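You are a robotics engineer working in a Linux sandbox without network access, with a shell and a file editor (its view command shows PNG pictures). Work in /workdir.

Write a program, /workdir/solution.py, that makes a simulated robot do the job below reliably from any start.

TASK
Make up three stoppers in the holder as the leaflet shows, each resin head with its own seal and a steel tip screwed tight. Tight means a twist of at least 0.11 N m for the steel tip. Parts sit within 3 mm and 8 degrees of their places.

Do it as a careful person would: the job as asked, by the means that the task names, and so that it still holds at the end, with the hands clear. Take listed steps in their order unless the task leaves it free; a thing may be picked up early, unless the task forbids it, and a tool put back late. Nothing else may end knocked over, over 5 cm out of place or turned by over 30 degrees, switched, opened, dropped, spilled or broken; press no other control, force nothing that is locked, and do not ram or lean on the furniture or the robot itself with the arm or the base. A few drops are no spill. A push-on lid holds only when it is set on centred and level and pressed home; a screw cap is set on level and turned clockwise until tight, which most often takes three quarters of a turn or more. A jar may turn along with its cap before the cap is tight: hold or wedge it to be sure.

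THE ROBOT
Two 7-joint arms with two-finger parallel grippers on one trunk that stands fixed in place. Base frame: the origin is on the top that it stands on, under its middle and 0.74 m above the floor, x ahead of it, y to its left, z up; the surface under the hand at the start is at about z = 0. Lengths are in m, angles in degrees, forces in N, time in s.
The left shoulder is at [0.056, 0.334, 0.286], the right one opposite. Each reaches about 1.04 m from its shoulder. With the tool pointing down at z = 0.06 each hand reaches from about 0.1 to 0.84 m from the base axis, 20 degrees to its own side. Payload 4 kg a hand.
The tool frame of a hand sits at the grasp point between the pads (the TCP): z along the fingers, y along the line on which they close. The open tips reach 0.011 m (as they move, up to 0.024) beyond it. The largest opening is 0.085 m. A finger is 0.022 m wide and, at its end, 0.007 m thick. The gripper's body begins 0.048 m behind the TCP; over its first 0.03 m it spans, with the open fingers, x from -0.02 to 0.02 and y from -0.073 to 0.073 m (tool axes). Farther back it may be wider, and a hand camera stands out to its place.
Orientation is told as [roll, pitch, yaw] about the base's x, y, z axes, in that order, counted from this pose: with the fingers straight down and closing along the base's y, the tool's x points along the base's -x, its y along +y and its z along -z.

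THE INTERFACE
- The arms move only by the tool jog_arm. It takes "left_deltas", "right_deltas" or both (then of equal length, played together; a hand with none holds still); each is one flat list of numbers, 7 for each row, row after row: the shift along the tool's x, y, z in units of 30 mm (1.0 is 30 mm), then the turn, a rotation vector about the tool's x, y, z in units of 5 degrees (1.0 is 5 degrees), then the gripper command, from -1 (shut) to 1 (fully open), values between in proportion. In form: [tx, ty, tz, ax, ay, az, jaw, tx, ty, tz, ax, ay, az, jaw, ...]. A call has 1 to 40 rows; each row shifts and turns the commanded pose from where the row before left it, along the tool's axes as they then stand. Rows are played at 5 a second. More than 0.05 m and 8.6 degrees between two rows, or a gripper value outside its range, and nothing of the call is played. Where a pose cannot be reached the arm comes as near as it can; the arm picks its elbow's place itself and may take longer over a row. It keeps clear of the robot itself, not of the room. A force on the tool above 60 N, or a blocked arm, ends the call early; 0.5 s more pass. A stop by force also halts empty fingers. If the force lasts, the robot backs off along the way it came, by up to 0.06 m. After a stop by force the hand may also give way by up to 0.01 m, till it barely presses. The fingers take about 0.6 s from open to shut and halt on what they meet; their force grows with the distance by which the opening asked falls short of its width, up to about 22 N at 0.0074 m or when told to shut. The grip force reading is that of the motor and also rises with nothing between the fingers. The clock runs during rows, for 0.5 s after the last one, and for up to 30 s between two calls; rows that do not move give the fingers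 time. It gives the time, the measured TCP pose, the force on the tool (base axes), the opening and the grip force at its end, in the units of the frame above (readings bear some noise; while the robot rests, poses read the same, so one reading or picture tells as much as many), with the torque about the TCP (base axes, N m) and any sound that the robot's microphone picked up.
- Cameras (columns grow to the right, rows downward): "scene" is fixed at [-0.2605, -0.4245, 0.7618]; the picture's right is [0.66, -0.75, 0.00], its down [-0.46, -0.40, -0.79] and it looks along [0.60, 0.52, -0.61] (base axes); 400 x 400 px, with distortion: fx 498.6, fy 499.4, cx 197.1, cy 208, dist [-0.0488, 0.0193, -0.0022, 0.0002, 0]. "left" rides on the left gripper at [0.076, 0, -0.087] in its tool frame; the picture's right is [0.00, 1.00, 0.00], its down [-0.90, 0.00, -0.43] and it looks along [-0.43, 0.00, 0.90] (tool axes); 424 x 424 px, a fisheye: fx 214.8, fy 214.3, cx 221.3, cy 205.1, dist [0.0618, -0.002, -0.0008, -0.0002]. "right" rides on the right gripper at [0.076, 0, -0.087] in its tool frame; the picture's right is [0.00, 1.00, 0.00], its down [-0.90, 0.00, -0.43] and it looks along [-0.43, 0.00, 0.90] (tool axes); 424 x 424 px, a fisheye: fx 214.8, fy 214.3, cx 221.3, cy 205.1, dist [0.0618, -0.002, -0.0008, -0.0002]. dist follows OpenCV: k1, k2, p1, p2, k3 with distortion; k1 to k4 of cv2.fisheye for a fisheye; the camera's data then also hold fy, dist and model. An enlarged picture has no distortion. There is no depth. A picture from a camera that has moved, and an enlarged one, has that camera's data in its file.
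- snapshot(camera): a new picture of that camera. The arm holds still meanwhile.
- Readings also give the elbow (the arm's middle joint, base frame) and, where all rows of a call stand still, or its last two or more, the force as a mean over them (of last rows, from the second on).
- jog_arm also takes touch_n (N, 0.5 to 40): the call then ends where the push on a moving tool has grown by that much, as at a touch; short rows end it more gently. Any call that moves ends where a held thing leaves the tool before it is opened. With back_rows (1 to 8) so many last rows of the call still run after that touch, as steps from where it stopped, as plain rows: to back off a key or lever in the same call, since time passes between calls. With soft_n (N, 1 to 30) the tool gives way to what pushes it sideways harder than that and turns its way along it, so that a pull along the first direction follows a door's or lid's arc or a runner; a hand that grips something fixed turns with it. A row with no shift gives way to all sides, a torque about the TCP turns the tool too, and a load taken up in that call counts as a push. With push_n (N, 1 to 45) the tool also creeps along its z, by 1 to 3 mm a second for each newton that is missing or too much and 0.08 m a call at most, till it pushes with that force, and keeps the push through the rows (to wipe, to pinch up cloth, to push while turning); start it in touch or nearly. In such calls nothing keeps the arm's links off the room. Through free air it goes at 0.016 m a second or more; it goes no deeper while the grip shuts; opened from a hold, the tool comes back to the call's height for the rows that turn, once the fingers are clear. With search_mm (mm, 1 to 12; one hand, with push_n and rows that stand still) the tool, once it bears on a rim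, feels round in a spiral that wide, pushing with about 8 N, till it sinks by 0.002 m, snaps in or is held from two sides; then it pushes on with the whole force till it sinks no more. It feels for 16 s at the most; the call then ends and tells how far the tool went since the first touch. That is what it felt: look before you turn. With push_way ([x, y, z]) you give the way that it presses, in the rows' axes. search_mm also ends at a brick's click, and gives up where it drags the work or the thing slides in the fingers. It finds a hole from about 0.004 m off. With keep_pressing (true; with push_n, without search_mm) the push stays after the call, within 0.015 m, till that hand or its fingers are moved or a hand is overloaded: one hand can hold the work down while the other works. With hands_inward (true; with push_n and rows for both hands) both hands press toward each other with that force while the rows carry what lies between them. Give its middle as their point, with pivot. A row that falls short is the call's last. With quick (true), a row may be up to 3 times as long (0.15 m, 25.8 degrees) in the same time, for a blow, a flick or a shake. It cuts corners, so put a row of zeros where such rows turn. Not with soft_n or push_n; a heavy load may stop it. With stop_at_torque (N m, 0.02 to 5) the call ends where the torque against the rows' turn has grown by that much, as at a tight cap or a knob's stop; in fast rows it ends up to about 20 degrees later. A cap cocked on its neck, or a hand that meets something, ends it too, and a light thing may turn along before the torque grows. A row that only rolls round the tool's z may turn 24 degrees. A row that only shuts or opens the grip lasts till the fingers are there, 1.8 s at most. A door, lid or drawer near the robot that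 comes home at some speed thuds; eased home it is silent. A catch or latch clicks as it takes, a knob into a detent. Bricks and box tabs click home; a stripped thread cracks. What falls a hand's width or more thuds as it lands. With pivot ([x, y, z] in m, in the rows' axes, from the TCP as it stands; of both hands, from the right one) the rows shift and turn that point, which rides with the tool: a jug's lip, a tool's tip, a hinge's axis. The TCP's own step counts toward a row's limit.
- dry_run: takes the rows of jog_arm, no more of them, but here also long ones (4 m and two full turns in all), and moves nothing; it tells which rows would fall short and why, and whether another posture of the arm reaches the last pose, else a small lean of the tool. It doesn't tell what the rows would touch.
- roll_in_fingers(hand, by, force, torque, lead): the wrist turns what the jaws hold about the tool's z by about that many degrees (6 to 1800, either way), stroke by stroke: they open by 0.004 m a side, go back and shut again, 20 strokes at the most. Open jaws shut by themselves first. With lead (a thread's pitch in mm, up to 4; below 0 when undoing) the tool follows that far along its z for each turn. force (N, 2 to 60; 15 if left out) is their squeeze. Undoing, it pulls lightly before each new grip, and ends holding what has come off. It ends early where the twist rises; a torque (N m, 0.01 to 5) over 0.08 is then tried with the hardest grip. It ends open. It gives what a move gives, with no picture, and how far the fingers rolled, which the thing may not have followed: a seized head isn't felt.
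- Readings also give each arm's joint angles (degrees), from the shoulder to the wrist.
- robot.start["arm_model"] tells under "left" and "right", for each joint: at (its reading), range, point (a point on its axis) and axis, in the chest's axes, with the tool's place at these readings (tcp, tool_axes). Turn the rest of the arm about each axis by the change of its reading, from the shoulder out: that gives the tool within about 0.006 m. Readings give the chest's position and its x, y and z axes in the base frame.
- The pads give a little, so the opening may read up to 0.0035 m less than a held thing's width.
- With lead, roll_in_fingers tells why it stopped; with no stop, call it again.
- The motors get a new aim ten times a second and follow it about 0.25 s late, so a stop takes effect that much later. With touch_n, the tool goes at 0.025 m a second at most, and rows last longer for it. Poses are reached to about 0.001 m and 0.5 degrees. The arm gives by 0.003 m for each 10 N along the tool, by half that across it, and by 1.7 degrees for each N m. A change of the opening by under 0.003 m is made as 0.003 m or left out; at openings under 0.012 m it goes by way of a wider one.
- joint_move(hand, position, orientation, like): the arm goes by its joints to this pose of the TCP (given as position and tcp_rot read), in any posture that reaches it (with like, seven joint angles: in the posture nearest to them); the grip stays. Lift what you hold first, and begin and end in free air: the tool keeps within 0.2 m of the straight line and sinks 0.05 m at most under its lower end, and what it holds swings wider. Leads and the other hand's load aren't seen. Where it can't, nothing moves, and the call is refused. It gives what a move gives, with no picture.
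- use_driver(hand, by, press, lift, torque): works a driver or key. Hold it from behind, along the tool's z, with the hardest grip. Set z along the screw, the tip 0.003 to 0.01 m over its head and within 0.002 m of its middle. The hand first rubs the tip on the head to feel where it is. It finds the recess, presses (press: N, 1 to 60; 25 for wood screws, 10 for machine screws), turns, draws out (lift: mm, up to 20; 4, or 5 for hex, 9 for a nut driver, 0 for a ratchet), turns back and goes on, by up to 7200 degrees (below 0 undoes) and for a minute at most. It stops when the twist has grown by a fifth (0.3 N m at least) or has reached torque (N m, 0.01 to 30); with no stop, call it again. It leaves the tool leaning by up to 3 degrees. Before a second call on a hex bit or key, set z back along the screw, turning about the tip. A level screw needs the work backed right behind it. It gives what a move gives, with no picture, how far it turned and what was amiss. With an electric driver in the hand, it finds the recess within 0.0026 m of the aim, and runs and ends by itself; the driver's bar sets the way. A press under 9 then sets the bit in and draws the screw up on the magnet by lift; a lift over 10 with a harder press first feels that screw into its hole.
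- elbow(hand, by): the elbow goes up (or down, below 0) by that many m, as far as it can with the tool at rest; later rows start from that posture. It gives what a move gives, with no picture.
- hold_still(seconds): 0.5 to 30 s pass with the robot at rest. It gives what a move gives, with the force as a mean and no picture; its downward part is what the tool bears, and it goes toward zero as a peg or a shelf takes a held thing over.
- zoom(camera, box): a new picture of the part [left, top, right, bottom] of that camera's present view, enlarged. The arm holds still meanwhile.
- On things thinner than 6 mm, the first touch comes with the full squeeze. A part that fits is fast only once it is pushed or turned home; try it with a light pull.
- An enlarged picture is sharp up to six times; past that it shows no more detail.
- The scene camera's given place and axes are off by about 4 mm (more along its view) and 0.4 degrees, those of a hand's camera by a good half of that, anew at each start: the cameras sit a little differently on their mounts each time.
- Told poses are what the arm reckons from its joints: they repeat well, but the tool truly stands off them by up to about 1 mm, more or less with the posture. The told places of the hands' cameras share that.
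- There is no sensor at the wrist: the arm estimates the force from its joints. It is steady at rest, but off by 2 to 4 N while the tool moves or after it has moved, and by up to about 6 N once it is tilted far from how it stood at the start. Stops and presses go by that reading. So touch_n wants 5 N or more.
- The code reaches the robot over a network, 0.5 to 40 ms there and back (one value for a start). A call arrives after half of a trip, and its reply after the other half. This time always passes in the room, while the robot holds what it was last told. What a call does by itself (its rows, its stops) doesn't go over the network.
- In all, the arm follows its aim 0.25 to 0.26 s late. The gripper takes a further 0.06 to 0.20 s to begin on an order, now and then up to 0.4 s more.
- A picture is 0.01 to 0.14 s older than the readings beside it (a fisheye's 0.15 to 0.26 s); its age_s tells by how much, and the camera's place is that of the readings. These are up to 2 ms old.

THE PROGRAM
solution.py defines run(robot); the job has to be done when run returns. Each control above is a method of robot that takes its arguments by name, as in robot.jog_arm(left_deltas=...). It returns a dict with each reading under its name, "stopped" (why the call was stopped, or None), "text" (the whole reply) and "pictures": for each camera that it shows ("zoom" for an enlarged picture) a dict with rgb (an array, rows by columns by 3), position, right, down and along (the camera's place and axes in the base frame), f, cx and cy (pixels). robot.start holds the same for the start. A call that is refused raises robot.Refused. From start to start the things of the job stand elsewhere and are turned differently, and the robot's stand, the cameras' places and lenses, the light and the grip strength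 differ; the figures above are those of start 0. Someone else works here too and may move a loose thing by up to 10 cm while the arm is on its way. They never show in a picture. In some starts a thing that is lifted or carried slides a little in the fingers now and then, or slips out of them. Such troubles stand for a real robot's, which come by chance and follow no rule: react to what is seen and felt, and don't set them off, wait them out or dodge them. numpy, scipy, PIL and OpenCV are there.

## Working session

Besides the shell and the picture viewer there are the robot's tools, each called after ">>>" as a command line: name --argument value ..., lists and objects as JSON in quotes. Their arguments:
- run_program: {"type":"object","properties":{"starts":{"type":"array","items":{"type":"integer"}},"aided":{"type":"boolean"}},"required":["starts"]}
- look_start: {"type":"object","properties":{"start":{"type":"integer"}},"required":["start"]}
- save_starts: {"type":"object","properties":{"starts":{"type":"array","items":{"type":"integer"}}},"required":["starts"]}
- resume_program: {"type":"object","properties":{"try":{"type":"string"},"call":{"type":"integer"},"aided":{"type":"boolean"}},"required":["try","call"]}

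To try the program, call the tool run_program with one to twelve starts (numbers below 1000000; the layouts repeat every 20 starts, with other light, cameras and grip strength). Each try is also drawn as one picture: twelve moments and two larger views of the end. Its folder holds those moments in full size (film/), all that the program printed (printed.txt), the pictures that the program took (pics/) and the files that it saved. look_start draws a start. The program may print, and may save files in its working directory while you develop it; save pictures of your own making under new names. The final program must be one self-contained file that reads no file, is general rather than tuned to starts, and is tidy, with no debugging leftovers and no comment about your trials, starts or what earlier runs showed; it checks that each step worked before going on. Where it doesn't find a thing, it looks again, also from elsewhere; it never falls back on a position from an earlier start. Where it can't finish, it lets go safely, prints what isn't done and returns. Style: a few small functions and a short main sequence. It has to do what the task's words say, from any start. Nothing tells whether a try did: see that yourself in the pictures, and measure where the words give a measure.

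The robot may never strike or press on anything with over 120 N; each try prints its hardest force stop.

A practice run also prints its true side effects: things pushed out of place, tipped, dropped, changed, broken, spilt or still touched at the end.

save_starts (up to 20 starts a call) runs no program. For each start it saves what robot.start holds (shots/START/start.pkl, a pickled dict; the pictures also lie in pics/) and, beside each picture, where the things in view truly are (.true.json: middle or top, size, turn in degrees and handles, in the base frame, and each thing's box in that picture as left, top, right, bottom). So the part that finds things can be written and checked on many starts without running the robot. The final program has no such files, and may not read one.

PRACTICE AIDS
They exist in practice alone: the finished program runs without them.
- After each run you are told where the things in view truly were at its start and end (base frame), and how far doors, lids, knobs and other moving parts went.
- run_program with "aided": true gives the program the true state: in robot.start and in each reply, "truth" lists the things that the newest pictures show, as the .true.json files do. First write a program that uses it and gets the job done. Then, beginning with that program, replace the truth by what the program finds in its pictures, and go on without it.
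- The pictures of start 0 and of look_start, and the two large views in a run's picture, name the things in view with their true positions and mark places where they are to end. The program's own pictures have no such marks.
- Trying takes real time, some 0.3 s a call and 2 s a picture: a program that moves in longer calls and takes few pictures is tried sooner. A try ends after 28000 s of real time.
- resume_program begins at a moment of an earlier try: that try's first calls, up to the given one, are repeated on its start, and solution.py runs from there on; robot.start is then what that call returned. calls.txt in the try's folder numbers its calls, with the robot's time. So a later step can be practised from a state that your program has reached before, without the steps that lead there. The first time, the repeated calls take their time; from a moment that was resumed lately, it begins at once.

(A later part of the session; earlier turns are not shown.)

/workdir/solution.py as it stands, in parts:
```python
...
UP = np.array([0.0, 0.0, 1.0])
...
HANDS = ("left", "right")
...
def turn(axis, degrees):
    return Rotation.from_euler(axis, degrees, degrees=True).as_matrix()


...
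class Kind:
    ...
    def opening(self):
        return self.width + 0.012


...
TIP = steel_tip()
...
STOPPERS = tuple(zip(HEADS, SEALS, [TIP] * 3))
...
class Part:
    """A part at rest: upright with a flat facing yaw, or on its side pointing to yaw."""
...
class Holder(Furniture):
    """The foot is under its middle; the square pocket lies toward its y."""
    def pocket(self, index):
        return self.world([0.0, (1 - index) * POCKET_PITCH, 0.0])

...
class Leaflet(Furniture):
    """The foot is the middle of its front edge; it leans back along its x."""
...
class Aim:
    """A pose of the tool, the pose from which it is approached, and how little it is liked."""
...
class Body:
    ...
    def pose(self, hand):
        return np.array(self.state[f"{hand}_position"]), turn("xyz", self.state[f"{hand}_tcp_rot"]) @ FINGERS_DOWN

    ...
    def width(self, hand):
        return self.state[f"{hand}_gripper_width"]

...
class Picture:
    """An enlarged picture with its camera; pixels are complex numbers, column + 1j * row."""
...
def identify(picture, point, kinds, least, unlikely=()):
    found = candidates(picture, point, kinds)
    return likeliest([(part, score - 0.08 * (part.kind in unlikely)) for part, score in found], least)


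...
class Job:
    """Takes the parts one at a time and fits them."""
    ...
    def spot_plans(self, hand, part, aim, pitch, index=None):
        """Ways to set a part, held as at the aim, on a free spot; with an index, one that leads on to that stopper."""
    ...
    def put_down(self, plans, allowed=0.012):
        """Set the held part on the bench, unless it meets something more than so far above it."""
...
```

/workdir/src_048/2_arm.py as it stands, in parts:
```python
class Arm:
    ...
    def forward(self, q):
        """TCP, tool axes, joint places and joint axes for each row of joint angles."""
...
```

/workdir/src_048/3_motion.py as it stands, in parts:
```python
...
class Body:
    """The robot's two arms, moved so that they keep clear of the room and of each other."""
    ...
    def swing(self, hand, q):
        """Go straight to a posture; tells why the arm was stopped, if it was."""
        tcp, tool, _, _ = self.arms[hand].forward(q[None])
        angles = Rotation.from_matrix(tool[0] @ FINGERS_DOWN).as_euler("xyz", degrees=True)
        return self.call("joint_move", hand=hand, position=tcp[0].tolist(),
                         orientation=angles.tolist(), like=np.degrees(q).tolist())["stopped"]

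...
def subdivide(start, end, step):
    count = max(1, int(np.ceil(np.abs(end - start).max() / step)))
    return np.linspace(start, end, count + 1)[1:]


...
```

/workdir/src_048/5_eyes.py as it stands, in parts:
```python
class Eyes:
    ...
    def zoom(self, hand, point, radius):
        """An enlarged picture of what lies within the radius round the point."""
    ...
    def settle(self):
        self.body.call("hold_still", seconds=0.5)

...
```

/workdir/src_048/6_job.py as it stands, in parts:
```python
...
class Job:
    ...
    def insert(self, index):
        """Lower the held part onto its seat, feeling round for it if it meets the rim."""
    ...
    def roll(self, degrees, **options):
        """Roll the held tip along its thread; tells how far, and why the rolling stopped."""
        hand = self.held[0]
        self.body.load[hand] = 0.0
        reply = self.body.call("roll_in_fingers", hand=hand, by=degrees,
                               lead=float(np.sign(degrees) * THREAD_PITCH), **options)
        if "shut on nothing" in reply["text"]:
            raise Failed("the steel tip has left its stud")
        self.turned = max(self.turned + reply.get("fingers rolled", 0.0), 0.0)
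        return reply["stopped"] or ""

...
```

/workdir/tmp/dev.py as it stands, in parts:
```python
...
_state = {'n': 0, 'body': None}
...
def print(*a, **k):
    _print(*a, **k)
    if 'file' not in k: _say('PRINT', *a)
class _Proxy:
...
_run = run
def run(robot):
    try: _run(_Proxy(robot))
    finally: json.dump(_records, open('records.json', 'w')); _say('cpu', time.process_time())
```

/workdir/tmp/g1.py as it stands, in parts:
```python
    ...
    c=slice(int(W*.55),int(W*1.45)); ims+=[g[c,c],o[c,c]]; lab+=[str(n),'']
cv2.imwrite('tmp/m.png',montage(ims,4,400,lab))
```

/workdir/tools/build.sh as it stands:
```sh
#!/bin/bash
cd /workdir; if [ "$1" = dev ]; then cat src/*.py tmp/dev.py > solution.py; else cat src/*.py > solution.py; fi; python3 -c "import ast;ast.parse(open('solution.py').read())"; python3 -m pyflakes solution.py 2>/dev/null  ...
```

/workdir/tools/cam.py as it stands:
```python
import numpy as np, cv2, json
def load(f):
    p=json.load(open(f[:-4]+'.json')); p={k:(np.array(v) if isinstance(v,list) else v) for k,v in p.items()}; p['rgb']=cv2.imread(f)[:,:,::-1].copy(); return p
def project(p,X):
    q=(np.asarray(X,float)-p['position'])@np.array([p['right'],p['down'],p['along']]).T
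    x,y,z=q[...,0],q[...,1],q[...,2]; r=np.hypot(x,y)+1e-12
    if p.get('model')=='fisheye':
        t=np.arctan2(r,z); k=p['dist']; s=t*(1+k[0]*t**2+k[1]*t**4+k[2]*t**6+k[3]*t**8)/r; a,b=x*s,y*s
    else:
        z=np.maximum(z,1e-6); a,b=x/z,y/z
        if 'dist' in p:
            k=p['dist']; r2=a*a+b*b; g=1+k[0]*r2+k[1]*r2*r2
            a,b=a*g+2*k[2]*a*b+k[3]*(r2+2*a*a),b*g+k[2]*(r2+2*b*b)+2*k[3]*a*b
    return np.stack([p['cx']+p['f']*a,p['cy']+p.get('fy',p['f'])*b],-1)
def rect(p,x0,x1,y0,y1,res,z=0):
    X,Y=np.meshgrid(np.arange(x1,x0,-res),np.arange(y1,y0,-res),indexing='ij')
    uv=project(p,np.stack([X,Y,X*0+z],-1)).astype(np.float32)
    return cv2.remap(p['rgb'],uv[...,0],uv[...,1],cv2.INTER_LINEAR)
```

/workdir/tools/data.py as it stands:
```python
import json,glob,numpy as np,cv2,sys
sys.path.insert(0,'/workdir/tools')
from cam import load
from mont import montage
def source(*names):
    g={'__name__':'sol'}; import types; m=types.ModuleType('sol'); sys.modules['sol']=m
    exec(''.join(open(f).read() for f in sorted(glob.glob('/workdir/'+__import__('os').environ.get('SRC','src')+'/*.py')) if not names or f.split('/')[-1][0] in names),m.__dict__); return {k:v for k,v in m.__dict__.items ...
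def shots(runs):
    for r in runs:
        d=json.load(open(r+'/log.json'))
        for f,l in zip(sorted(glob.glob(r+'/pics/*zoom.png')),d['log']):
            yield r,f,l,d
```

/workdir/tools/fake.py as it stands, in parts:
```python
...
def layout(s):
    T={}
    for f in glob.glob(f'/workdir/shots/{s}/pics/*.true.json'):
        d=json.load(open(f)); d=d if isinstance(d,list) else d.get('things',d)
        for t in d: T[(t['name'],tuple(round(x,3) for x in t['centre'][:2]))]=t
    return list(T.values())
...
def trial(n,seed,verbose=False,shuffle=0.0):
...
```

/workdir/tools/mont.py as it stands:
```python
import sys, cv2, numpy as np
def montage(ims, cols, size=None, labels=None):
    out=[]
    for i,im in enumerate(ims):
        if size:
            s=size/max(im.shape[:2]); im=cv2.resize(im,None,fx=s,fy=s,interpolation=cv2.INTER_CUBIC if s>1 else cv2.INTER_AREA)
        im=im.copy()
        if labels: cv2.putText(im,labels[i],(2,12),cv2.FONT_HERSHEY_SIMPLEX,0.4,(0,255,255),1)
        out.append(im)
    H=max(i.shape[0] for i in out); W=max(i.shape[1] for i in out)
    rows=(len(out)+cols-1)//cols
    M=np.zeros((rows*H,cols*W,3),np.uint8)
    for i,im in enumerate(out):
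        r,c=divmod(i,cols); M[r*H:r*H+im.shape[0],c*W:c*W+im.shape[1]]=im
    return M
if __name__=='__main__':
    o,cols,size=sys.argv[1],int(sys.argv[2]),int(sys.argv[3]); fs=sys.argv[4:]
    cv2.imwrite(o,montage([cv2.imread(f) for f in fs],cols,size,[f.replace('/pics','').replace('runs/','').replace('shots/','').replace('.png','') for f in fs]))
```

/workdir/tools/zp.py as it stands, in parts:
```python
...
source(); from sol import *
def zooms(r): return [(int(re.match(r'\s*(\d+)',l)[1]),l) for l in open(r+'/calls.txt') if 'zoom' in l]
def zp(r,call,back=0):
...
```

```bash
cd /workdir; python3 - <<'E'
import json,glob,sys
c={'joint_move':'m','jog_arm':'j','zoom':'Z','hold_still':'h','dry_run':'D','roll_in_fingers':'R','elbow':'E'}
sel=[]
for r in sorted(glob.glob('runs/048_*')):
    L=[l.split() for l in open(r+'/calls.txt')]; s=''.join(c[l[3]] for l in L); k=s.index('D')
    print(r[-5:],k,s[k:])
    F=sorted(glob.glob(r+'/pics/*zoom.png'),key=lambda f:int(f.split('/')[-1].split('_')[0]))
    sel.append(r+'/film.png')
import cv2,numpy as np
T=[]
for r in sorted(glob.glob('runs/048_*')):
    f=sorted(glob.glob(r+'/film/*.png'))[-1]; im=cv2.imread(f)
    j=json.load(open(r+'/pics/000_scene.json'))
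    sys.path.insert(0,'tools'); from cam import project
    p={k:np.array(v) if isinstance(v,list) else v for k,v in j.items()}
    H={2:(.22,-.225),8:(.22,-.075),5:(.32,.025),7:(.27,-.025),10:(.32,-.175),12:(.32,-.125),13:(.32,-.225),14:(.32,.025),15:(.27,-.075),18:(.27,-.175),4:(.22,-.175),17:(.27,-.275)}[int(r[-5:])%20]
    u,v=(project(p,np.r_[H,0.05])*im.shape[0]/400).astype(int); h=int(55*im.shape[0]/400)
    t=cv2.resize(np.pad(im,((h,h),(h,h),(0,0)))[v:v+2*h,u:u+2*h],(330,330),interpolation=cv2.INTER_CUBIC); cv2.putText(t,r[-5:],(4,16),0,0.6,(0,255,255),1); T.append(t)
print(im.shape)
cv2.imwrite('tmp/m.png',np.vstack([np.hstack(T[i:i+4]) for i in (0,4,8)]))
E
grep -c slipped runs/03[56]_*/printed.txt runs/043_*/printed.txt | awk -F: '{a[substr($1,6,3)]+=$2} END{for(k in a) print k,a[k]}'
```

```text
33008 178 DjZjjjmDjjjjZmmmmDjZjjjmmmmDjjjZmmDjZmhZZZmDjZjjjmmmDjjjZmmmmmmmmmmDjZjjjmmDjjjZmDjZjjjmmDjjjjZmmDjZjjjmDjjjZmmDjZjjjmhZZZmDjZjjjmmDjjjjmmmmmDjZmmDjZjjjmDjjjjmmDjZjjjjjmmhZZZmDjZjjjmmmmmDjjjjmmmDjZjjjmmhZZZmmmmmmmmDjZjjjmmmDjjjjmmmmmmmmmDjZjjjmmDjjRRRjjZmmmDjZjjjmmmhZZZmmmDjZjjjmmDjjjjmmmmDjZjjjmmmmmmmDjjjjmmmmmmDjZjjjmmDjjjjjRRRjjZmmDjZmDjZjjjmmhZZmmmmmmmmmDjZjjjmmmmmDjjjjmmmmmmmmmmmDjZjjjjjmhZZZZmmDjZjjjmmmmDjjjjmmmmmDjZjjjmmmmDjRRRjjZmmmmm
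35002 81 DjZjjjmmmDjjjjjZmmDjZjjjmmDjjjjZmmDjZjjjmmDjjjZmmDjZjjjmmDjjjZmDjZjjjmmDjjjZmDjZjjjmmDjjjZmDjZjjjmmDjjjjmmmmDjZmDjZjjjmmmmmmmDjjjjmmmDjZjjjmmDjjRRjjjRjjZmmmmmmmmDjZjjjmmmmDjjjjmmmmmmmDjZjjjmmDjRRjjjRjjZmmmDjZjjjmDjjjjmmmDjZjjjmmmDjjjjmmmDjZjjjmmmDjRRjjjRjjZmmmmm
50005 72 DjZjjjmDjjjZmmDjZjjjmmDjjjZmmDjZjjjjmDjjjjmDjZjjjmmDjjjZmmDjZjjjmDjjjjjZmDjZjjjmmDjjjZmDjZjjjmmDjjjZmmmDjZjjjmmmmDjjjjmmmmmmmmmmmDjZjjjmmDjjjjjjRRjjjRjjZmmDjZjjjmmmDjjjjmmmDjZjjjmmDjjRRRjjZmmmDjZmDjZjjjmmmDjjjjmmDjZjjjmDjjjjRRRjjZmmmm
51007 74 DjZjjjmDjjjZmmDjZjjjmmDjjjZmmDjZjjjmmDjjjjZmmDjZjjjmmDjjjjZmDjZjjjmmDjjjZmmDjZjjjmmDjjjjjZmDjZjjjmmDjjjjmDjZjjjmmmmDjjjjmmmmmmmmmmmDjZjjjmmDjRRRjjZmmmmmmDjZjjjmmmmDjjjjmmmmmmmmmDjZmDjZmDjZjjjmmDjRRRjjZmmmmmmmmmDjZjjjmDjjjjmmDjZjjjmmmDjjjjmmmmmmmmmmDjZjjjmmDjjRRRjjZmmmm
52010 77 DjZjjjmDjjjZmmDjZjjjmmDjjjjZmmDjZjjjmmmDjjjZmmmDjZjjjmmmDjjjjjZmmDjZjjjmmDjjjZmmmmmmmDjZjjjmmDjjjjZmmDjZjjjmDjjjjmmDjZjjjmmDjjjjmmDjZjjjmmmmDjjjjmmmmDjZjjjmmDjRRRjjZmmmDjZjjjmmmDjjjjmmmDjZjjjmmDjjRRjjjRjjZmmmmmDjZmDjZjjjmmmmmmmmhZZZZmmDjZjjjmmmDjjjjmmmDjZjjjmmmDjRRRjjZmmmmm
53012 73 DjZjjjmDjjjZmmDjZjjjmmDjjjZmmmmmmmmmmDjZjjjmDjjjZmmDjZjjjmmDjjjZmmmmmmmDjZjjjmmDjjjZmmmmmmmDjZjjjmmDjjjZmmmDjZjjjmmmmmmmhZZmmDjZjjjmmmmDjjjjmmmDjZjjjmmmDjRRRjjZmmDjZjjjmmDjjjjmmDjZjjjmmmDjjjjmmmDjZjjjmmmhZZZmmDjZjjjmDjjjjmmDjZjjjmmmmDjjjjmmmmDjZjjjmmDjRRRjjZmmmDjZjjjmmmmDjjjjmmmmDjZjjjmmDjjjjRRjjjRjjZmmmm
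54013 83 DjZjjjmmhZmhZmmmmmmmhZmmhZZZZmhZZZmmhZmmhZZmmhZmhZZmhZmhZZmmmhZmmmmhZmhZmmhZZmhZmmmmmmmmhZmmmmmmmmhZmmhZmhZmhZmmDjjjjmmhZZZmDjZjjjmmmDjjjjmmmDjZjjjmDjjjjjZmmDjZjjjmmDjjjZmmmmmmmmmDjZjjjjjmhZZmDjZjjjmmmDjjjjjZmmDjZjjjmmDjjjjjZmmDjZjjjmmDjjjjjZmDjZjjjmDjjjjjZmmmmmmmDjZjjjmmmmDjjjjjmmmmmmmmmmmDjZjjjmmDjjjjRRjjjRjjZmmmmmmmDjZjjjmmmmDjjjjmmmmmmmmmDjZjjjmmDjRRRjjZmmmmmmmDjZjjjmmmmDjjjjmmmmmmmmmmDjZjjjmmDjjjjjjRRjjjRjjZmmmmm
55014 82 DjZjjjmmmDjjjjjZmmDjZjjjmmDjjjjZmmDjZjjjmmDjjjZmmDjZjjjmmDjjjjjZmDjZjjjmmDjjjjjZmmDjZjjjmDjjjjZmmmmmmmDjZjjjmmmmDjjjjmmmDjZjjjmmDjRRRjjZmmmDjZjjjmmmDjjjjmmmDjZjjjmmDjjjjRRRjjZmmmmDjZjjjmmmmmDjjjjmmDjZjjjmmmmDjjjjmmmDjZjjjmmDjRRRjjZmmm
56015 73 DjZjjjmDjjjZmmDjZjjjmmDjjjjZmmDjZjjjmmmDjjjjZmmDjZjjjmmDjjjZmDjZjjjmmDjjjZmmmmmmmmmDjZjjjmDjjjjjZmmDjZjjjmmhZZmDjZjjjmmDjjRRRjjZmmmmmmDjZjjjmmmmDjjjjmmmmmmmmDjZjjjmmDjRRRjjZmmmmDjZjjjmmmmmmDjjjjmmmmDjZjjjmmmDjRRRjjZmmmmm
57018 75 DjZmhZZZmDjZjjjmDjjjZmmDjZjjjmDjjjjZmmmmmmmmmDjZjjjmmDjjjZmmmmmmmDjZjjjmmDjjjZmDjZjjjmmDjjjjjZmmDjZjjjmmDjjjjjZmmDjZjjjmmmDjjjjmmmmmmmmmDjZmhZZmDjZjjjmmDjRRRjjZmmDjZjjjmmDjjjjmmmmDjZjjjmmmmmDjjjjmmmmDjZjjjmDjRRRjjZmmmmmmDjZjjjmDjjjjmmmmmmmmDjZjjjmmmmDjjjjmmmmDjZjjjmmDjRRRjjZmmmmm
58004 78 DjZjjjmmDjjjjZmmDjZjjjmmDjjjjjjjmmDjjjjmDjZjjjmmmhZmmhZmmhZmhZZmmmhZZZmmmmmmmhZmmhZmhZZZmmhZmmmmhZmmhZmmmhZZmmhZZZmmmmhZmmhZZZmmhZZmmmmhZmmmhZmmmmhZmmhZmmmhZmmmhZmmmhZmhZmhZmmhZZZmhZZZmhZZZmmhZZmmhZmmhZmhZmmhZmmhZZmmmhZZmmmhZmmmhZZZZmmhZmmmhZZmmmmmhZmhZmmmmmhZmmmmmmmmmmmhZmmmmmmhZmmhZmmhZmmhZmmmmmmhZmmmmmmhZmmhZmmmmhZmhZZmmhZmmmmmhZZmmmhZmhZmhZmhZmmmmmmmmDjjjjmmDjjjjmmmmDjZmmDjZjjjmmDjjjZmmDjZjjjmmmDjjjZmmmDjZjjjmmDjjjZmDjZjjjmmDjjjZmDjZjjjmmDjjjjjZmmDjZjjjmmmmmDjjjjmmmmDjZjjjmmDjRRRjjZmmmmDjZjjjjjmhZZZmmDjZjjjmmDjjjjmmmmDjZjjjjjmmhZZZmmDjZjjjmmmDjRRjjjRjjZmmmDjZjjjmmmDjjjjmmmmmmmDjZjjjmmmmDjjjjmmmmmmmmDjZjjjmmmDjRRjjjRjjZmmmmm
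59017 86 DjZjjjmmDjjjjZmmDjZjjjmmmDjjjZmmDjZmhZZmDjZjjjmmDjjjZmmmmmmmmmDjZjjjmmDjjjZmmmmDjZjjjmDjjjjmDjZjjjmmDjjjjZmDjZjjjmmDjjjZmmmmmmmmDjZjjjmmmmmDjjjjmmmmDjZjjjmmDjRRRjjZmmmmmmDjZjjjmDjjjjmmDjZjjjmDjjjjmmDjZjjjmmmmDjjjjmmmmmmmmmmmDjZjjjmmmhZZmmmmmmmmDjZjjjmmmmhZZmmDjZjjjmmmDjjjjmmmmmmmmmmmDjZjjjjjmhZmmhZmmhZZmhZZmDjZjjjmmDjjjjjjRRjjjRjjZmmmmmmmmDjZjjjmmmmhZZmmDjZjjjmDjjjjmmDjZjjjmmmmDjjjjmmmmmmmmDjZjjjmmDjjjjRRjjjRjjZmmmmm
(400, 640, 3)
043 4
035 4
036 8
```

View /workdir/tmp/m.png

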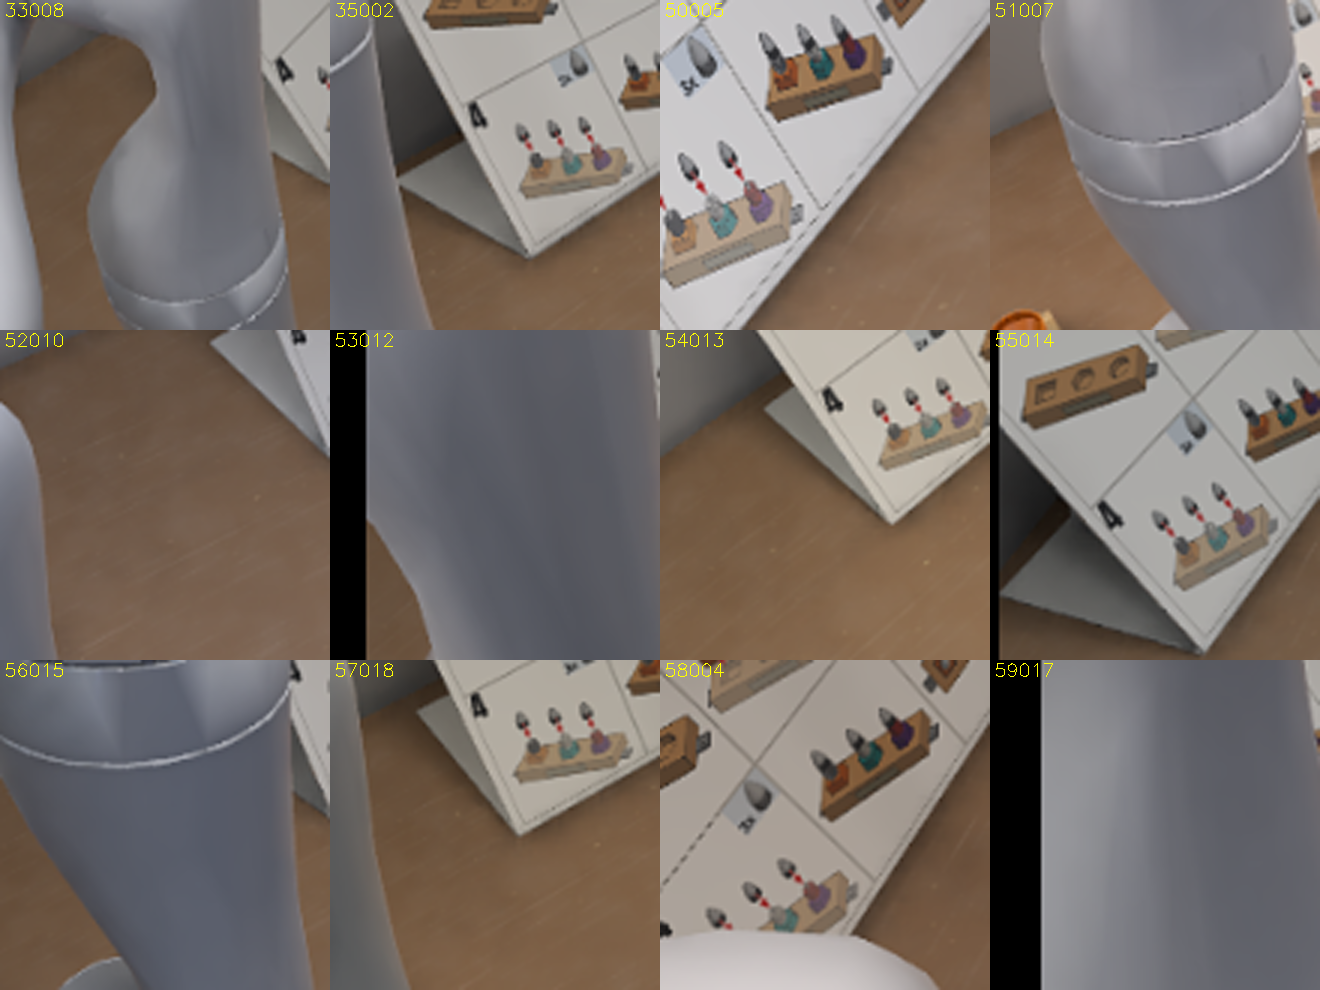

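```bash
cd /workdir && python3 - <<'E'
import json,glob,sys,cv2,numpy as np
sys.path.insert(0,'tools'); from cam import project
T=[]
for r in sorted(glob.glob('runs/048_*')):
    im=cv2.imread(sorted(glob.glob(r+'/film/*.png'))[-1])[:,120:520]
    p={k:np.array(v) if isinstance(v,list) else v for k,v in json.load(open(r+'/pics/000_scene.json')).items()}
    H={2:(.22,-.225),8:(.22,-.075),5:(.32,.025),7:(.27,-.025),10:(.32,-.175),12:(.32,-.125),13:(.32,-.225),14:(.32,.025),15:(.27,-.075),18:(.27,-.175),4:(.22,-.175),17:(.27,-.275)}[int(r[-5:])%20]
    u,v=project(p,np.r_[H,0.05]).astype(int); h=50
    t=cv2.resize(np.pad(im,((h,h),(h,h),(0,0)))[v:v+2*h,u:u+2*h],(330,330),interpolation=cv2.INTER_CUBIC); cv2.putText(t,r[-5:],(4,16),0,0.6,(0,255,255),1); T.append(t)
cv2.imwrite('tmp/m.png',np.vstack([np.hstack(T[i:i+4]) for i in (0,4,8)]))
L=[l.split() for l in open('runs/048_start55014/calls.txt')]
Z=[i for i,l in enumerate(L) if l[3]=='zoom']; F=sorted(glob.glob('runs/048_start55014/pics/*zoom.png'),key=lambda f:int(f.split('/')[-1].split('_')[0])); M=dict(zip(Z,F))
for i in range(170,len(L)):
    d=float(L[i][1])-float(L[i-1][1])
    if L[i][3]=='joint_move' and d>4: print(L[i],round(d,1))
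    if i in M: j=json.load(open(M[i][:-4]+'.json')); print('   ',L[i][0],j['position'],j['along'])
E
```

```text
    177 [0.3455, 0.0485, 0.1993] [-0.1662, -0.6271, -0.7611]
    187 [0.3512, 0.3318, 0.1165] [-0.8338, -0.179, -0.5224]
['191', '319.6', 's', 'joint_move'] 4.5
    205 [0.2481, 0.1448, 0.1722] [-0.275, -0.3313, -0.9026]
    218 [0.2454, 0.082, 0.2166] [0.4243, 0.1046, -0.8994]
    224 [0.4035, 0.3048, 0.1231] [-0.8085, 0.1567, -0.5673]
['228', '475.6', 's', 'joint_move'] 5.0
    241 [0.2747, 0.2298, 0.1724] [0.4301, 0.0376, -0.902]
    257 [0.2595, 0.0732, 0.2173] [0.3402, -0.2639, -0.9026]
    264 [0.2073, -0.1759, 0.1568] [-0.4608, -0.3549, -0.8134]
    282 [0.2615, -0.1533, 0.1899] [-0.5666, 0.0004, -0.8241]
    300 [0.1267, -0.1431, 0.1713] [0.4191, 0.1135, -0.9008]
    313 [0.2502, -0.0718, 0.2181] [0.3913, 0.1508, -0.9078]
```

View /workdir/tmp/m.png

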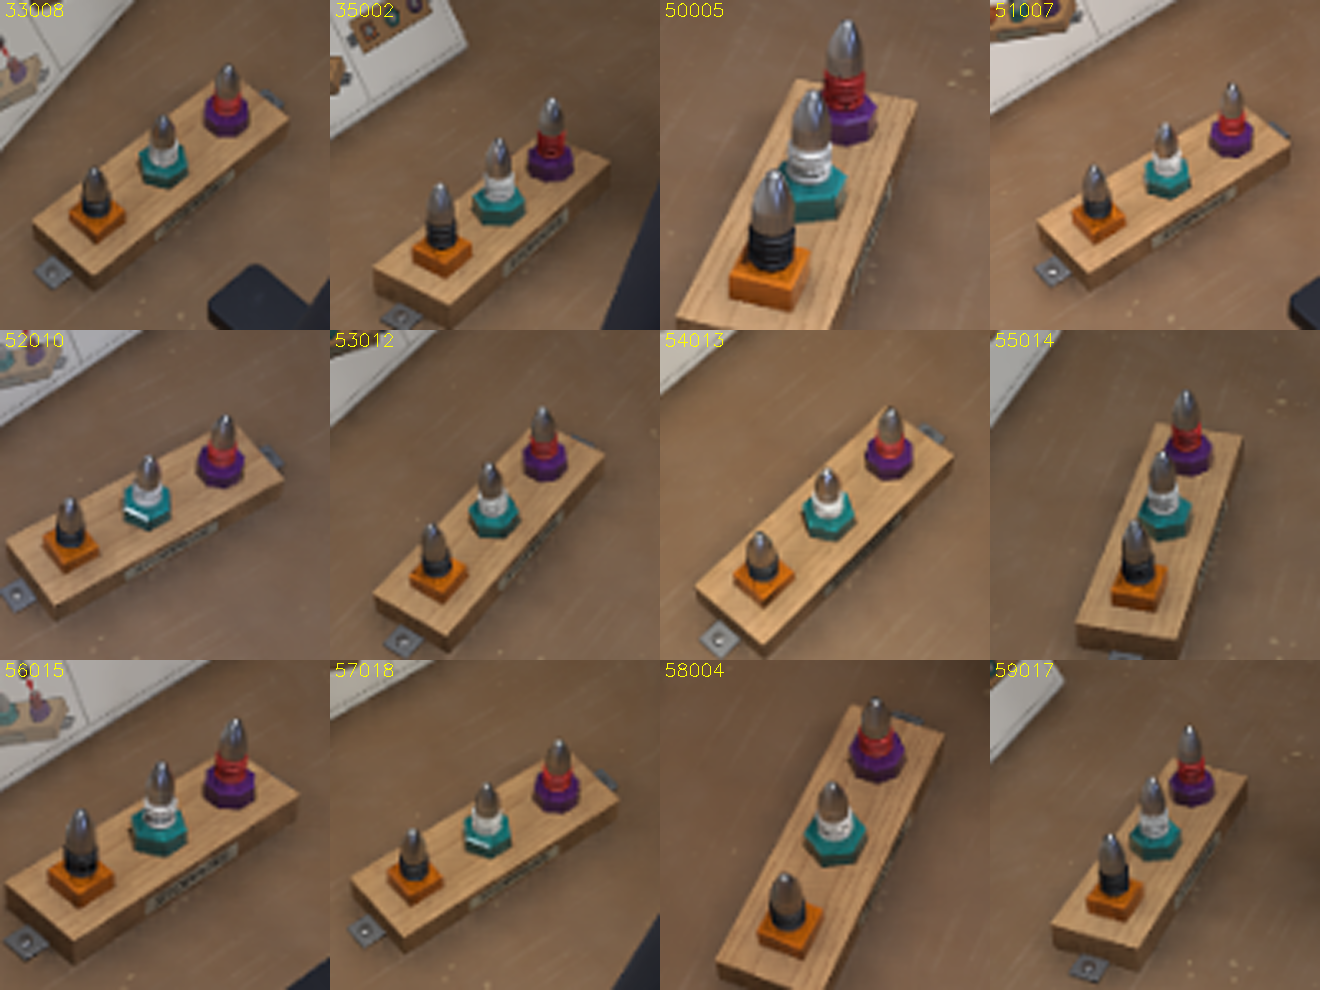

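```bash
cd /workdir && cat > tmp/carry.py <<'E'
import sys; sys.path.insert(0,'tools')
from fake import *
P=[]; ot=Body.route
def route(b,hand,goal):
    way=ot(b,hand,goal)
    if b.load[hand]:
        q=np.vstack([subdivide(a,c,0.05) for a,c in zip(way,way[1:])]); t=b.arms[hand].forward(q)[0]; P.append(np.c_[t,t-b.room.holder.foot])
    return way
Body.route=route
for n in map(int,sys.argv[2:]): trial(n,int(sys.argv[1]))
A=np.vstack(P); x,y,z,rx,ry,_=A.T
print('routes',len(P),'samples',len(A))
for name,f in (('x<0',lambda a:a[:,0]<0),('x<-.05',lambda a:a[:,0]<-.05),('z>.2',lambda a:a[:,2]>.2),('z>.3',lambda a:a[:,2]>.3),('z>.45',lambda a:a[:,2]>.45),('rx>.2',lambda a:a[:,3]>.2),('ry>.44',lambda a:a[:,4]>.44),('ry<-.6',lambda a:a[:,4]<-.6)):
    print(name,f'per-route mean share {np.mean([f(a).mean() for a in P]):.3f} by length {f(A).mean():.3f} routes touched {np.mean([f(a).any() for a in P]):.2f}')
E
export OMP_NUM_THREADS=1 OPENBLAS_NUM_THREADS=1; timeout 300 python3 tmp/carry.py 5 0 2 4 6 8 > tmp/f1.txt & timeout 300 python3 tmp/carry.py 5 10 12 14 16 18 > tmp/f2.txt; wait; cat tmp/f1.txt tmp/f2.txt
```

```text
0 5 ok  takes 13 calls 194 short 0 cpu 21 []
2 5 ok  takes 14 calls 212 short 0 cpu 17 []
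4 5 ok  takes 14 calls 224 short 0 cpu 25 []
6 5 ok  takes 14 calls 229 short 0 cpu 23 []
8 5 ok  takes 15 calls 227 short 0 cpu 13 []
routes 70 samples 1687
x<0 per-route mean share 0.000 by length 0.000 routes touched 0.00
x<-.05 per-route mean share 0.000 by length 0.000 routes touched 0.00
z>.2 per-route mean share 0.036 by length 0.084 routes touched 0.10
z>.3 per-route mean share 0.012 by length 0.034 routes touched 0.03
z>.45 per-route mean share 0.003 by length 0.007 routes touched 0.01
rx>.2 per-route mean share 0.006 by length 0.015 routes touched 0.03
ry>.44 per-route mean share 0.000 by length 0.000 routes touched 0.00
ry<-.6 per-route mean share 0.000 by length 0.000 routes touched 0.00
10 5 ok  takes 12 calls 180 short 0 cpu 19 []
12 5 ok  takes 13 calls 202 short 0 cpu 20 []
14 5 ok  takes 13 calls 201 short 0 cpu 16 []
16 5 ok  takes 15 calls 234 short 0 cpu 21 []
18 5 ok  takes 13 calls 203 short 0 cpu 24 []
routes 66 samples 1439
x<0 per-route mean share 0.000 by length 0.000 routes touched 0.00
x<-.05 per-route mean share 0.000 by length 0.000 routes touched 0.00
z>.2 per-route mean share 0.012 by length 0.029 routes touched 0.03
z>.3 per-route mean share 0.006 by length 0.018 routes touched 0.02
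z>.45 per-route mean share 0.003 by length 0.010 routes touched 0.02
rx>.2 per-route mean share 0.000 by length 0.000 routes touched 0.00
ry>.44 per-route mean share 0.000 by length 0.000 routes touched 0.00
ry<-.6 per-route mean share 0.000 by length 0.000 routes touched 0.00
```

```bash
cd /workdir && python3 - <<'E'
import json,glob
L=[l.split() for l in open('runs/048_start55014/calls.txt')]
Z=[i for i,l in enumerate(L) if l[3]=='zoom']; F=sorted(glob.glob('runs/048_start55014/pics/*zoom.png'),key=lambda f:int(f.split('/')[-1].split('_')[0])); M=dict(zip(Z,F))
print([(L[i][0],round(float(L[i][1])-float(L[i-1][1]),1)) for i in range(80,len(L)) if L[i][3]=='joint_move' and float(L[i][1])-float(L[i-1][1])>3.2])
print([(i+1,int(M[i].split('/')[-1].split('_')[0])-i-1) for i in Z if i>75])
E
cat src_048/*.py | diff - solution.py && diff solution.py runs/048_start55014/solution.py && echo "solution.py is the one that was run"; wc -l solution.py; awk 'length>120' solution.py | wc -l; grep -n -E "open\(|import |print\(|truth|aided|start [0-9]|run [0-9]" solution.py
```

```text
[('81', 3.4), ('147', 4.0), ('191', 4.5), ('228', 5.0), ('229', 3.3), ('230', 3.2), ('286', 3.7)]
[(77, 20), (78, 20), (79, 20), (80, 20), (85, 21), (98, 23), (103, 24), (114, 26), (119, 26), (129, 28), (134, 28), (146, 30), (150, 30), (162, 32), (167, 32), (177, 33), (187, 35), (205, 37), (218, 39), (224, 39), (241, 41), (257, 43), (264, 43), (282, 72), (300, 73), (313, 76)]
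solution.py is the one that was run
1389 solution.py
0
8:from contextlib import suppress
9:from dataclasses import dataclass, replace
10:from functools import cached_property, partial
12:import cv2
13:import numpy as np
14:from scipy.spatial.transform import Rotation
1364:                print(f"Trying again: {failure}.")
1384:        print("All three stoppers are made up.")
1388:        print(f"Stopping: {failure}. Not done: {'; '.join(left)}.")
```

```bash
cd /workdir && sed -n 262,275p runs/048_start55014/calls.txt | tr '\n' '|'; cat > tmp/st.py <<'E'
import sys,pickle; sys.path.insert(0,'tools')
from fake import *
from cam import load
L=[t for t in layout(14) if t['name']=='leaflet'][0]; ly=(L['yaw']+45)%90-45
foot=np.r_[L['centre'][:2],0]-turn('z',ly)@[0.0965,0,0]
pic=Picture(load('runs/048_start55014/pics/307_zoom.png'),np.zeros(3))
t=identify(pic,np.r_[0.131,-0.237,0.0],[TIP],0.2); print(t.foot.round(4).tolist(),t.yaw,t.pitch,t.middle,foot,ly)
open('tmp/probe4.py','w').write(f'''


def run(robot):
    p = _Proxy(robot); p.start = dict(robot.start); p.start["pictures"] = {{}}; _state["last"] = robot.start
    for h in HANDS: p.start["pictures"][h] = robot.snapshot(camera=h)["pictures"][h]
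    robot.snapshot(camera="scene")
    job = Job(p); room = job.room; body = job.body
    room.holder = Holder(np.array([0.32, 0.025, 0.0]), 0.0); room.leaflet = Leaflet(np.array({foot.tolist()}), {ly})
    room.fitted = [[Part(k, room.holder.pocket(i) + k.seat * UP) for k in STOPPERS[i][:3 - (i == 2)]] for i in range(3)]
    hand = min(HANDS, key=lambda h: body.pose(h)[0][2]); place, axes = body.pose(hand)
    body.opening = {{h: body.width(h) for h in HANDS}}; body.opening[hand] = 0.0; body.load[hand] = body.width(hand)
    part = Part(TIP, np.array({t.foot.tolist()}), {t.yaw}, {t.pitch})
    job.held = (hand, part, Aim(place - 0.06 * UP, axes, 0 * UP, 0.0, part))
    for _ in range(3):
        try:
            job.put_down(job.spot_plans(*job.held, part.pitch, 2)); break
        except Failed as e:
            print(e)
''')
E
python3 tmp/st.py && cat src/*.py tmp/dev.py tmp/probe4.py > solution.py
```

```text
262 632.5 s dry_run|263 633.2 s jog_arm|264 633.2 s zoom|265 637.8 s jog_arm|266 638.9 s jog_arm|267 641.0 s jog_arm|268 643.0 s joint_move|269 645.7 s joint_move|270 648.8 s joint_move|271 651.4 s joint_move|272 653.6 s joint_move|273 653.6 s dry_run|274 658.5 s jog_arm|275 659.5 s jog_arm|[0.1424, -0.2233, 0.0] 218.33333333333334 22 [ 0.13117    -0.23217     0.00883517] [ 0.50302864 -0.013913    0.        ] -6.0
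```

>>> resume_program --try "048_start55014" --call 267

```text
start 55014: the program ran to its end; ended at 659 s after 20 calls; force stops 0; side effects: none; picture: runs/049_start55014/film.png
truly, at the start (base frame, m): square resin head middle [0.408, -0.066, 0.028], turned -96.0 degrees; ribbed seal middle [0.313, -0.144, 0.011], turned 12.0 degrees; six-sided resin head middle [0.423, 0.04, 0.028], turned -49.0 degrees; ribbed seal middle [0.198, -0.044, 0.011], turned -9.0 degrees; eight-sided resin head middle [0.355, 0.219, 0.028], turned 78.0 degrees; ribbed seal middle [0.292, -0.256, 0.011], turned 125.0 degrees; steel tip middle [0.238, 0.309, 0.009], turned 14.0 degrees; steel tip middle [0.293, 0.326, 0.009], turned -61.0 degrees; steel tip middle [0.131, -0.237, 0.009], turned -92.0 degrees; pouring funnel middle [0.44, 0.46, 0.027], turned 90.0 degrees; funnel block middle [0.44, 0.46, 0.01], turned -90.0 degrees; thumb nut middle [0.335, 0.42, 0.008], turned 90.0 degrees; ball stopper pattern middle [0.345, 0.495, 0.022], turned -90.0 degrees; thumb nut middle [0.265, 0.42, 0.008], turned 90.0 degrees; locating dome middle [0.475, 0.54, 0.009], turned 90.0 degrees; locating dome middle [0.42, 0.54, 0.009], turned 90.0 degrees
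truly, at the end (base frame, m): square resin head middle [0.32, 0.097, 0.043], turned -92.0 degrees; ribbed seal middle [0.32, 0.097, 0.052], turned 53.0 degrees; six-sided resin head middle [0.32, 0.025, 0.043], turned -33.0 degrees; ribbed seal middle [0.32, 0.025, 0.052], turned -42.0 degrees; eight-sided resin head middle [0.32, -0.046, 0.043], turned 90.0 degrees; ribbed seal middle [0.321, -0.046, 0.052], turned 160.0 degrees; steel tip middle [0.32, 0.097, 0.078], turned -89.0 degrees; steel tip middle [0.32, 0.025, 0.078], turned -19.0 degrees; steel tip middle [0.181, -0.159, 0.009], turned -133.0 degrees; leaflet middle [0.599, -0.024, 0.133], turned -96.0 degrees
no posture reaches the place
```

```bash
cd /workdir; tools/build.sh; cat runs/049_start55014/log.txt | cut -c1-460; python3 tools/mont.py tmp/m.png 3 424 runs/049_start55014/pics/*.png
```

```text
[1] joint_move left  t=643 [218.7, -279.9, 130.2] [10, -20, -130] w 19.6 F [0.2, -0.6, 0.0]  
[2] joint_move left  t=645 [263.8, -386.9, 193.5] [10, -47, -93] w 19.6 F [0.1, -0.9, 0.8]  
[3] joint_move REFUSED it found no way there; nothing moved left [80.0, 40.0, 9.0, 93.0, 54.0, 14.0, 94.0] from [82.8, 41.6, 17.8, 89.4, 94.5, -14.8, 92.5]
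[4] joint_move REFUSED it found no way there; nothing moved left [79.0, 39.0, 8.0, 95.0, 53.0, 10.0, 115.0] from [82.8, 41.6, 17.8, 89.4, 94.5, -14.8, 92.5]
[5] joint_move REFUSED it found no way there; nothing moved left [80.0, 40.0, 8.0, 94.0, 54.0, 12.0, 104.0] from [82.8, 41.6, 17.8, 89.4, 94.5, -14.8, 92.5]
[6] joint_move REFUSED it found no way there; nothing moved left [78.0, 42.0, 12.0, 89.0, 59.0, 8.0, 42.0] from [82.8, 41.6, 17.8, 89.4, 94.5, -14.8, 92.5]
[7] joint_move REFUSED it found no way there; nothing moved left [79.0, 43.0, 9.0, 87.0, 50.0, 23.0, 58.0] from [82.8, 41.6, 17.8, 89.4, 94.5, -14.8, 92.5]
[8] joint_move REFUSED it found no way there; nothing moved left [79.0, 43.0, 9.0, 86.0, 48.0, 23.0, 50.0] from [82.8, 41.6, 17.8, 89.4, 94.5, -14.8, 92.5]
[8] PRINT no posture reaches the place
[9] joint_move REFUSED it found no way there; nothing moved left [69.0, 42.0, -7.0, 94.0, 68.0, 14.0, 103.0] from [82.8, 41.6, 17.8, 89.4, 94.5, -14.8, 92.5]
[10] joint_move REFUSED it found no way there; nothing moved left [70.0, 42.0, -7.0, 93.0, 68.0, 16.0, 92.0] from [82.8, 41.6, 17.8, 89.4, 94.5, -14.8, 92.5]
[11] joint_move left  t=648 [193.9, -315.2, 128.7] [20, -24, -145] w 19.6 F [-0.3, -1.1, 0.5]  
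[12] joint_move left  t=650 [190.2, -158.5, 85.7] [0, -10, 177] w 19.6 F [0.8, -1.6, 0.0]  
[14] jog_arm left {'touch_n': 5} t=655 [190.1, -159.0, 26.6] [0, -10, 177] w 19.6 F [0.5, 0.0, 1.3] stopped in row 22 (left hand): the force on the tool changed by as much as was asked; the commanded pose now lies on the row's line, as far along as t 
[15] jog_arm left {'touch_n': 5} t=656 [190.1, -158.9, 26.6] [0, -10, 177] w 19.6 F [0.6, 0.3, 1.2] stopped in row 3 (left hand): the force on the tool changed by as much as was asked; the commanded pose now lies on the row's line, as far along as th 
[16] jog_arm left  t=657 [190.1, -159.0, 26.6] [0, -10, 177] w 36.3 F [0.6, 0.0, 0.8]  
[17] jog_arm left  t=659 [191.0, -158.4, 86.2] [0, -9, 177] w 36.3 F [0.4, -0.4, -0.5]  
[17] PUT_DOWN steel tip [185.6, -155.0, 8.8] yaw 180 pitch 22 tilt -10 cpu 0.0
```

```bash
cd /workdir && tools/build.sh && diff solution.py runs/048_start59017/solution.py && echo "solution.py is the one that was run"; cat runs/048_*/printed.txt | sort | uniq -c; grep -l slipped runs/048_*/printed.txt | wc -l
```

```text
solution.py is the one that was run
     12 All three stoppers are made up.
      4 Trying again: no posture reaches the place.
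      2 Trying again: the eight-sided head is no longer where it was.
      1 Trying again: the fingers met something beside the steel tip.
     20 Trying again: the part slipped in the fingers.
      1 Trying again: the six-sided head did not go down onto its seat.
      1 Trying again: the square head is no longer where it was.
      1 Trying again: the steel tip is no longer where it was.
8
```

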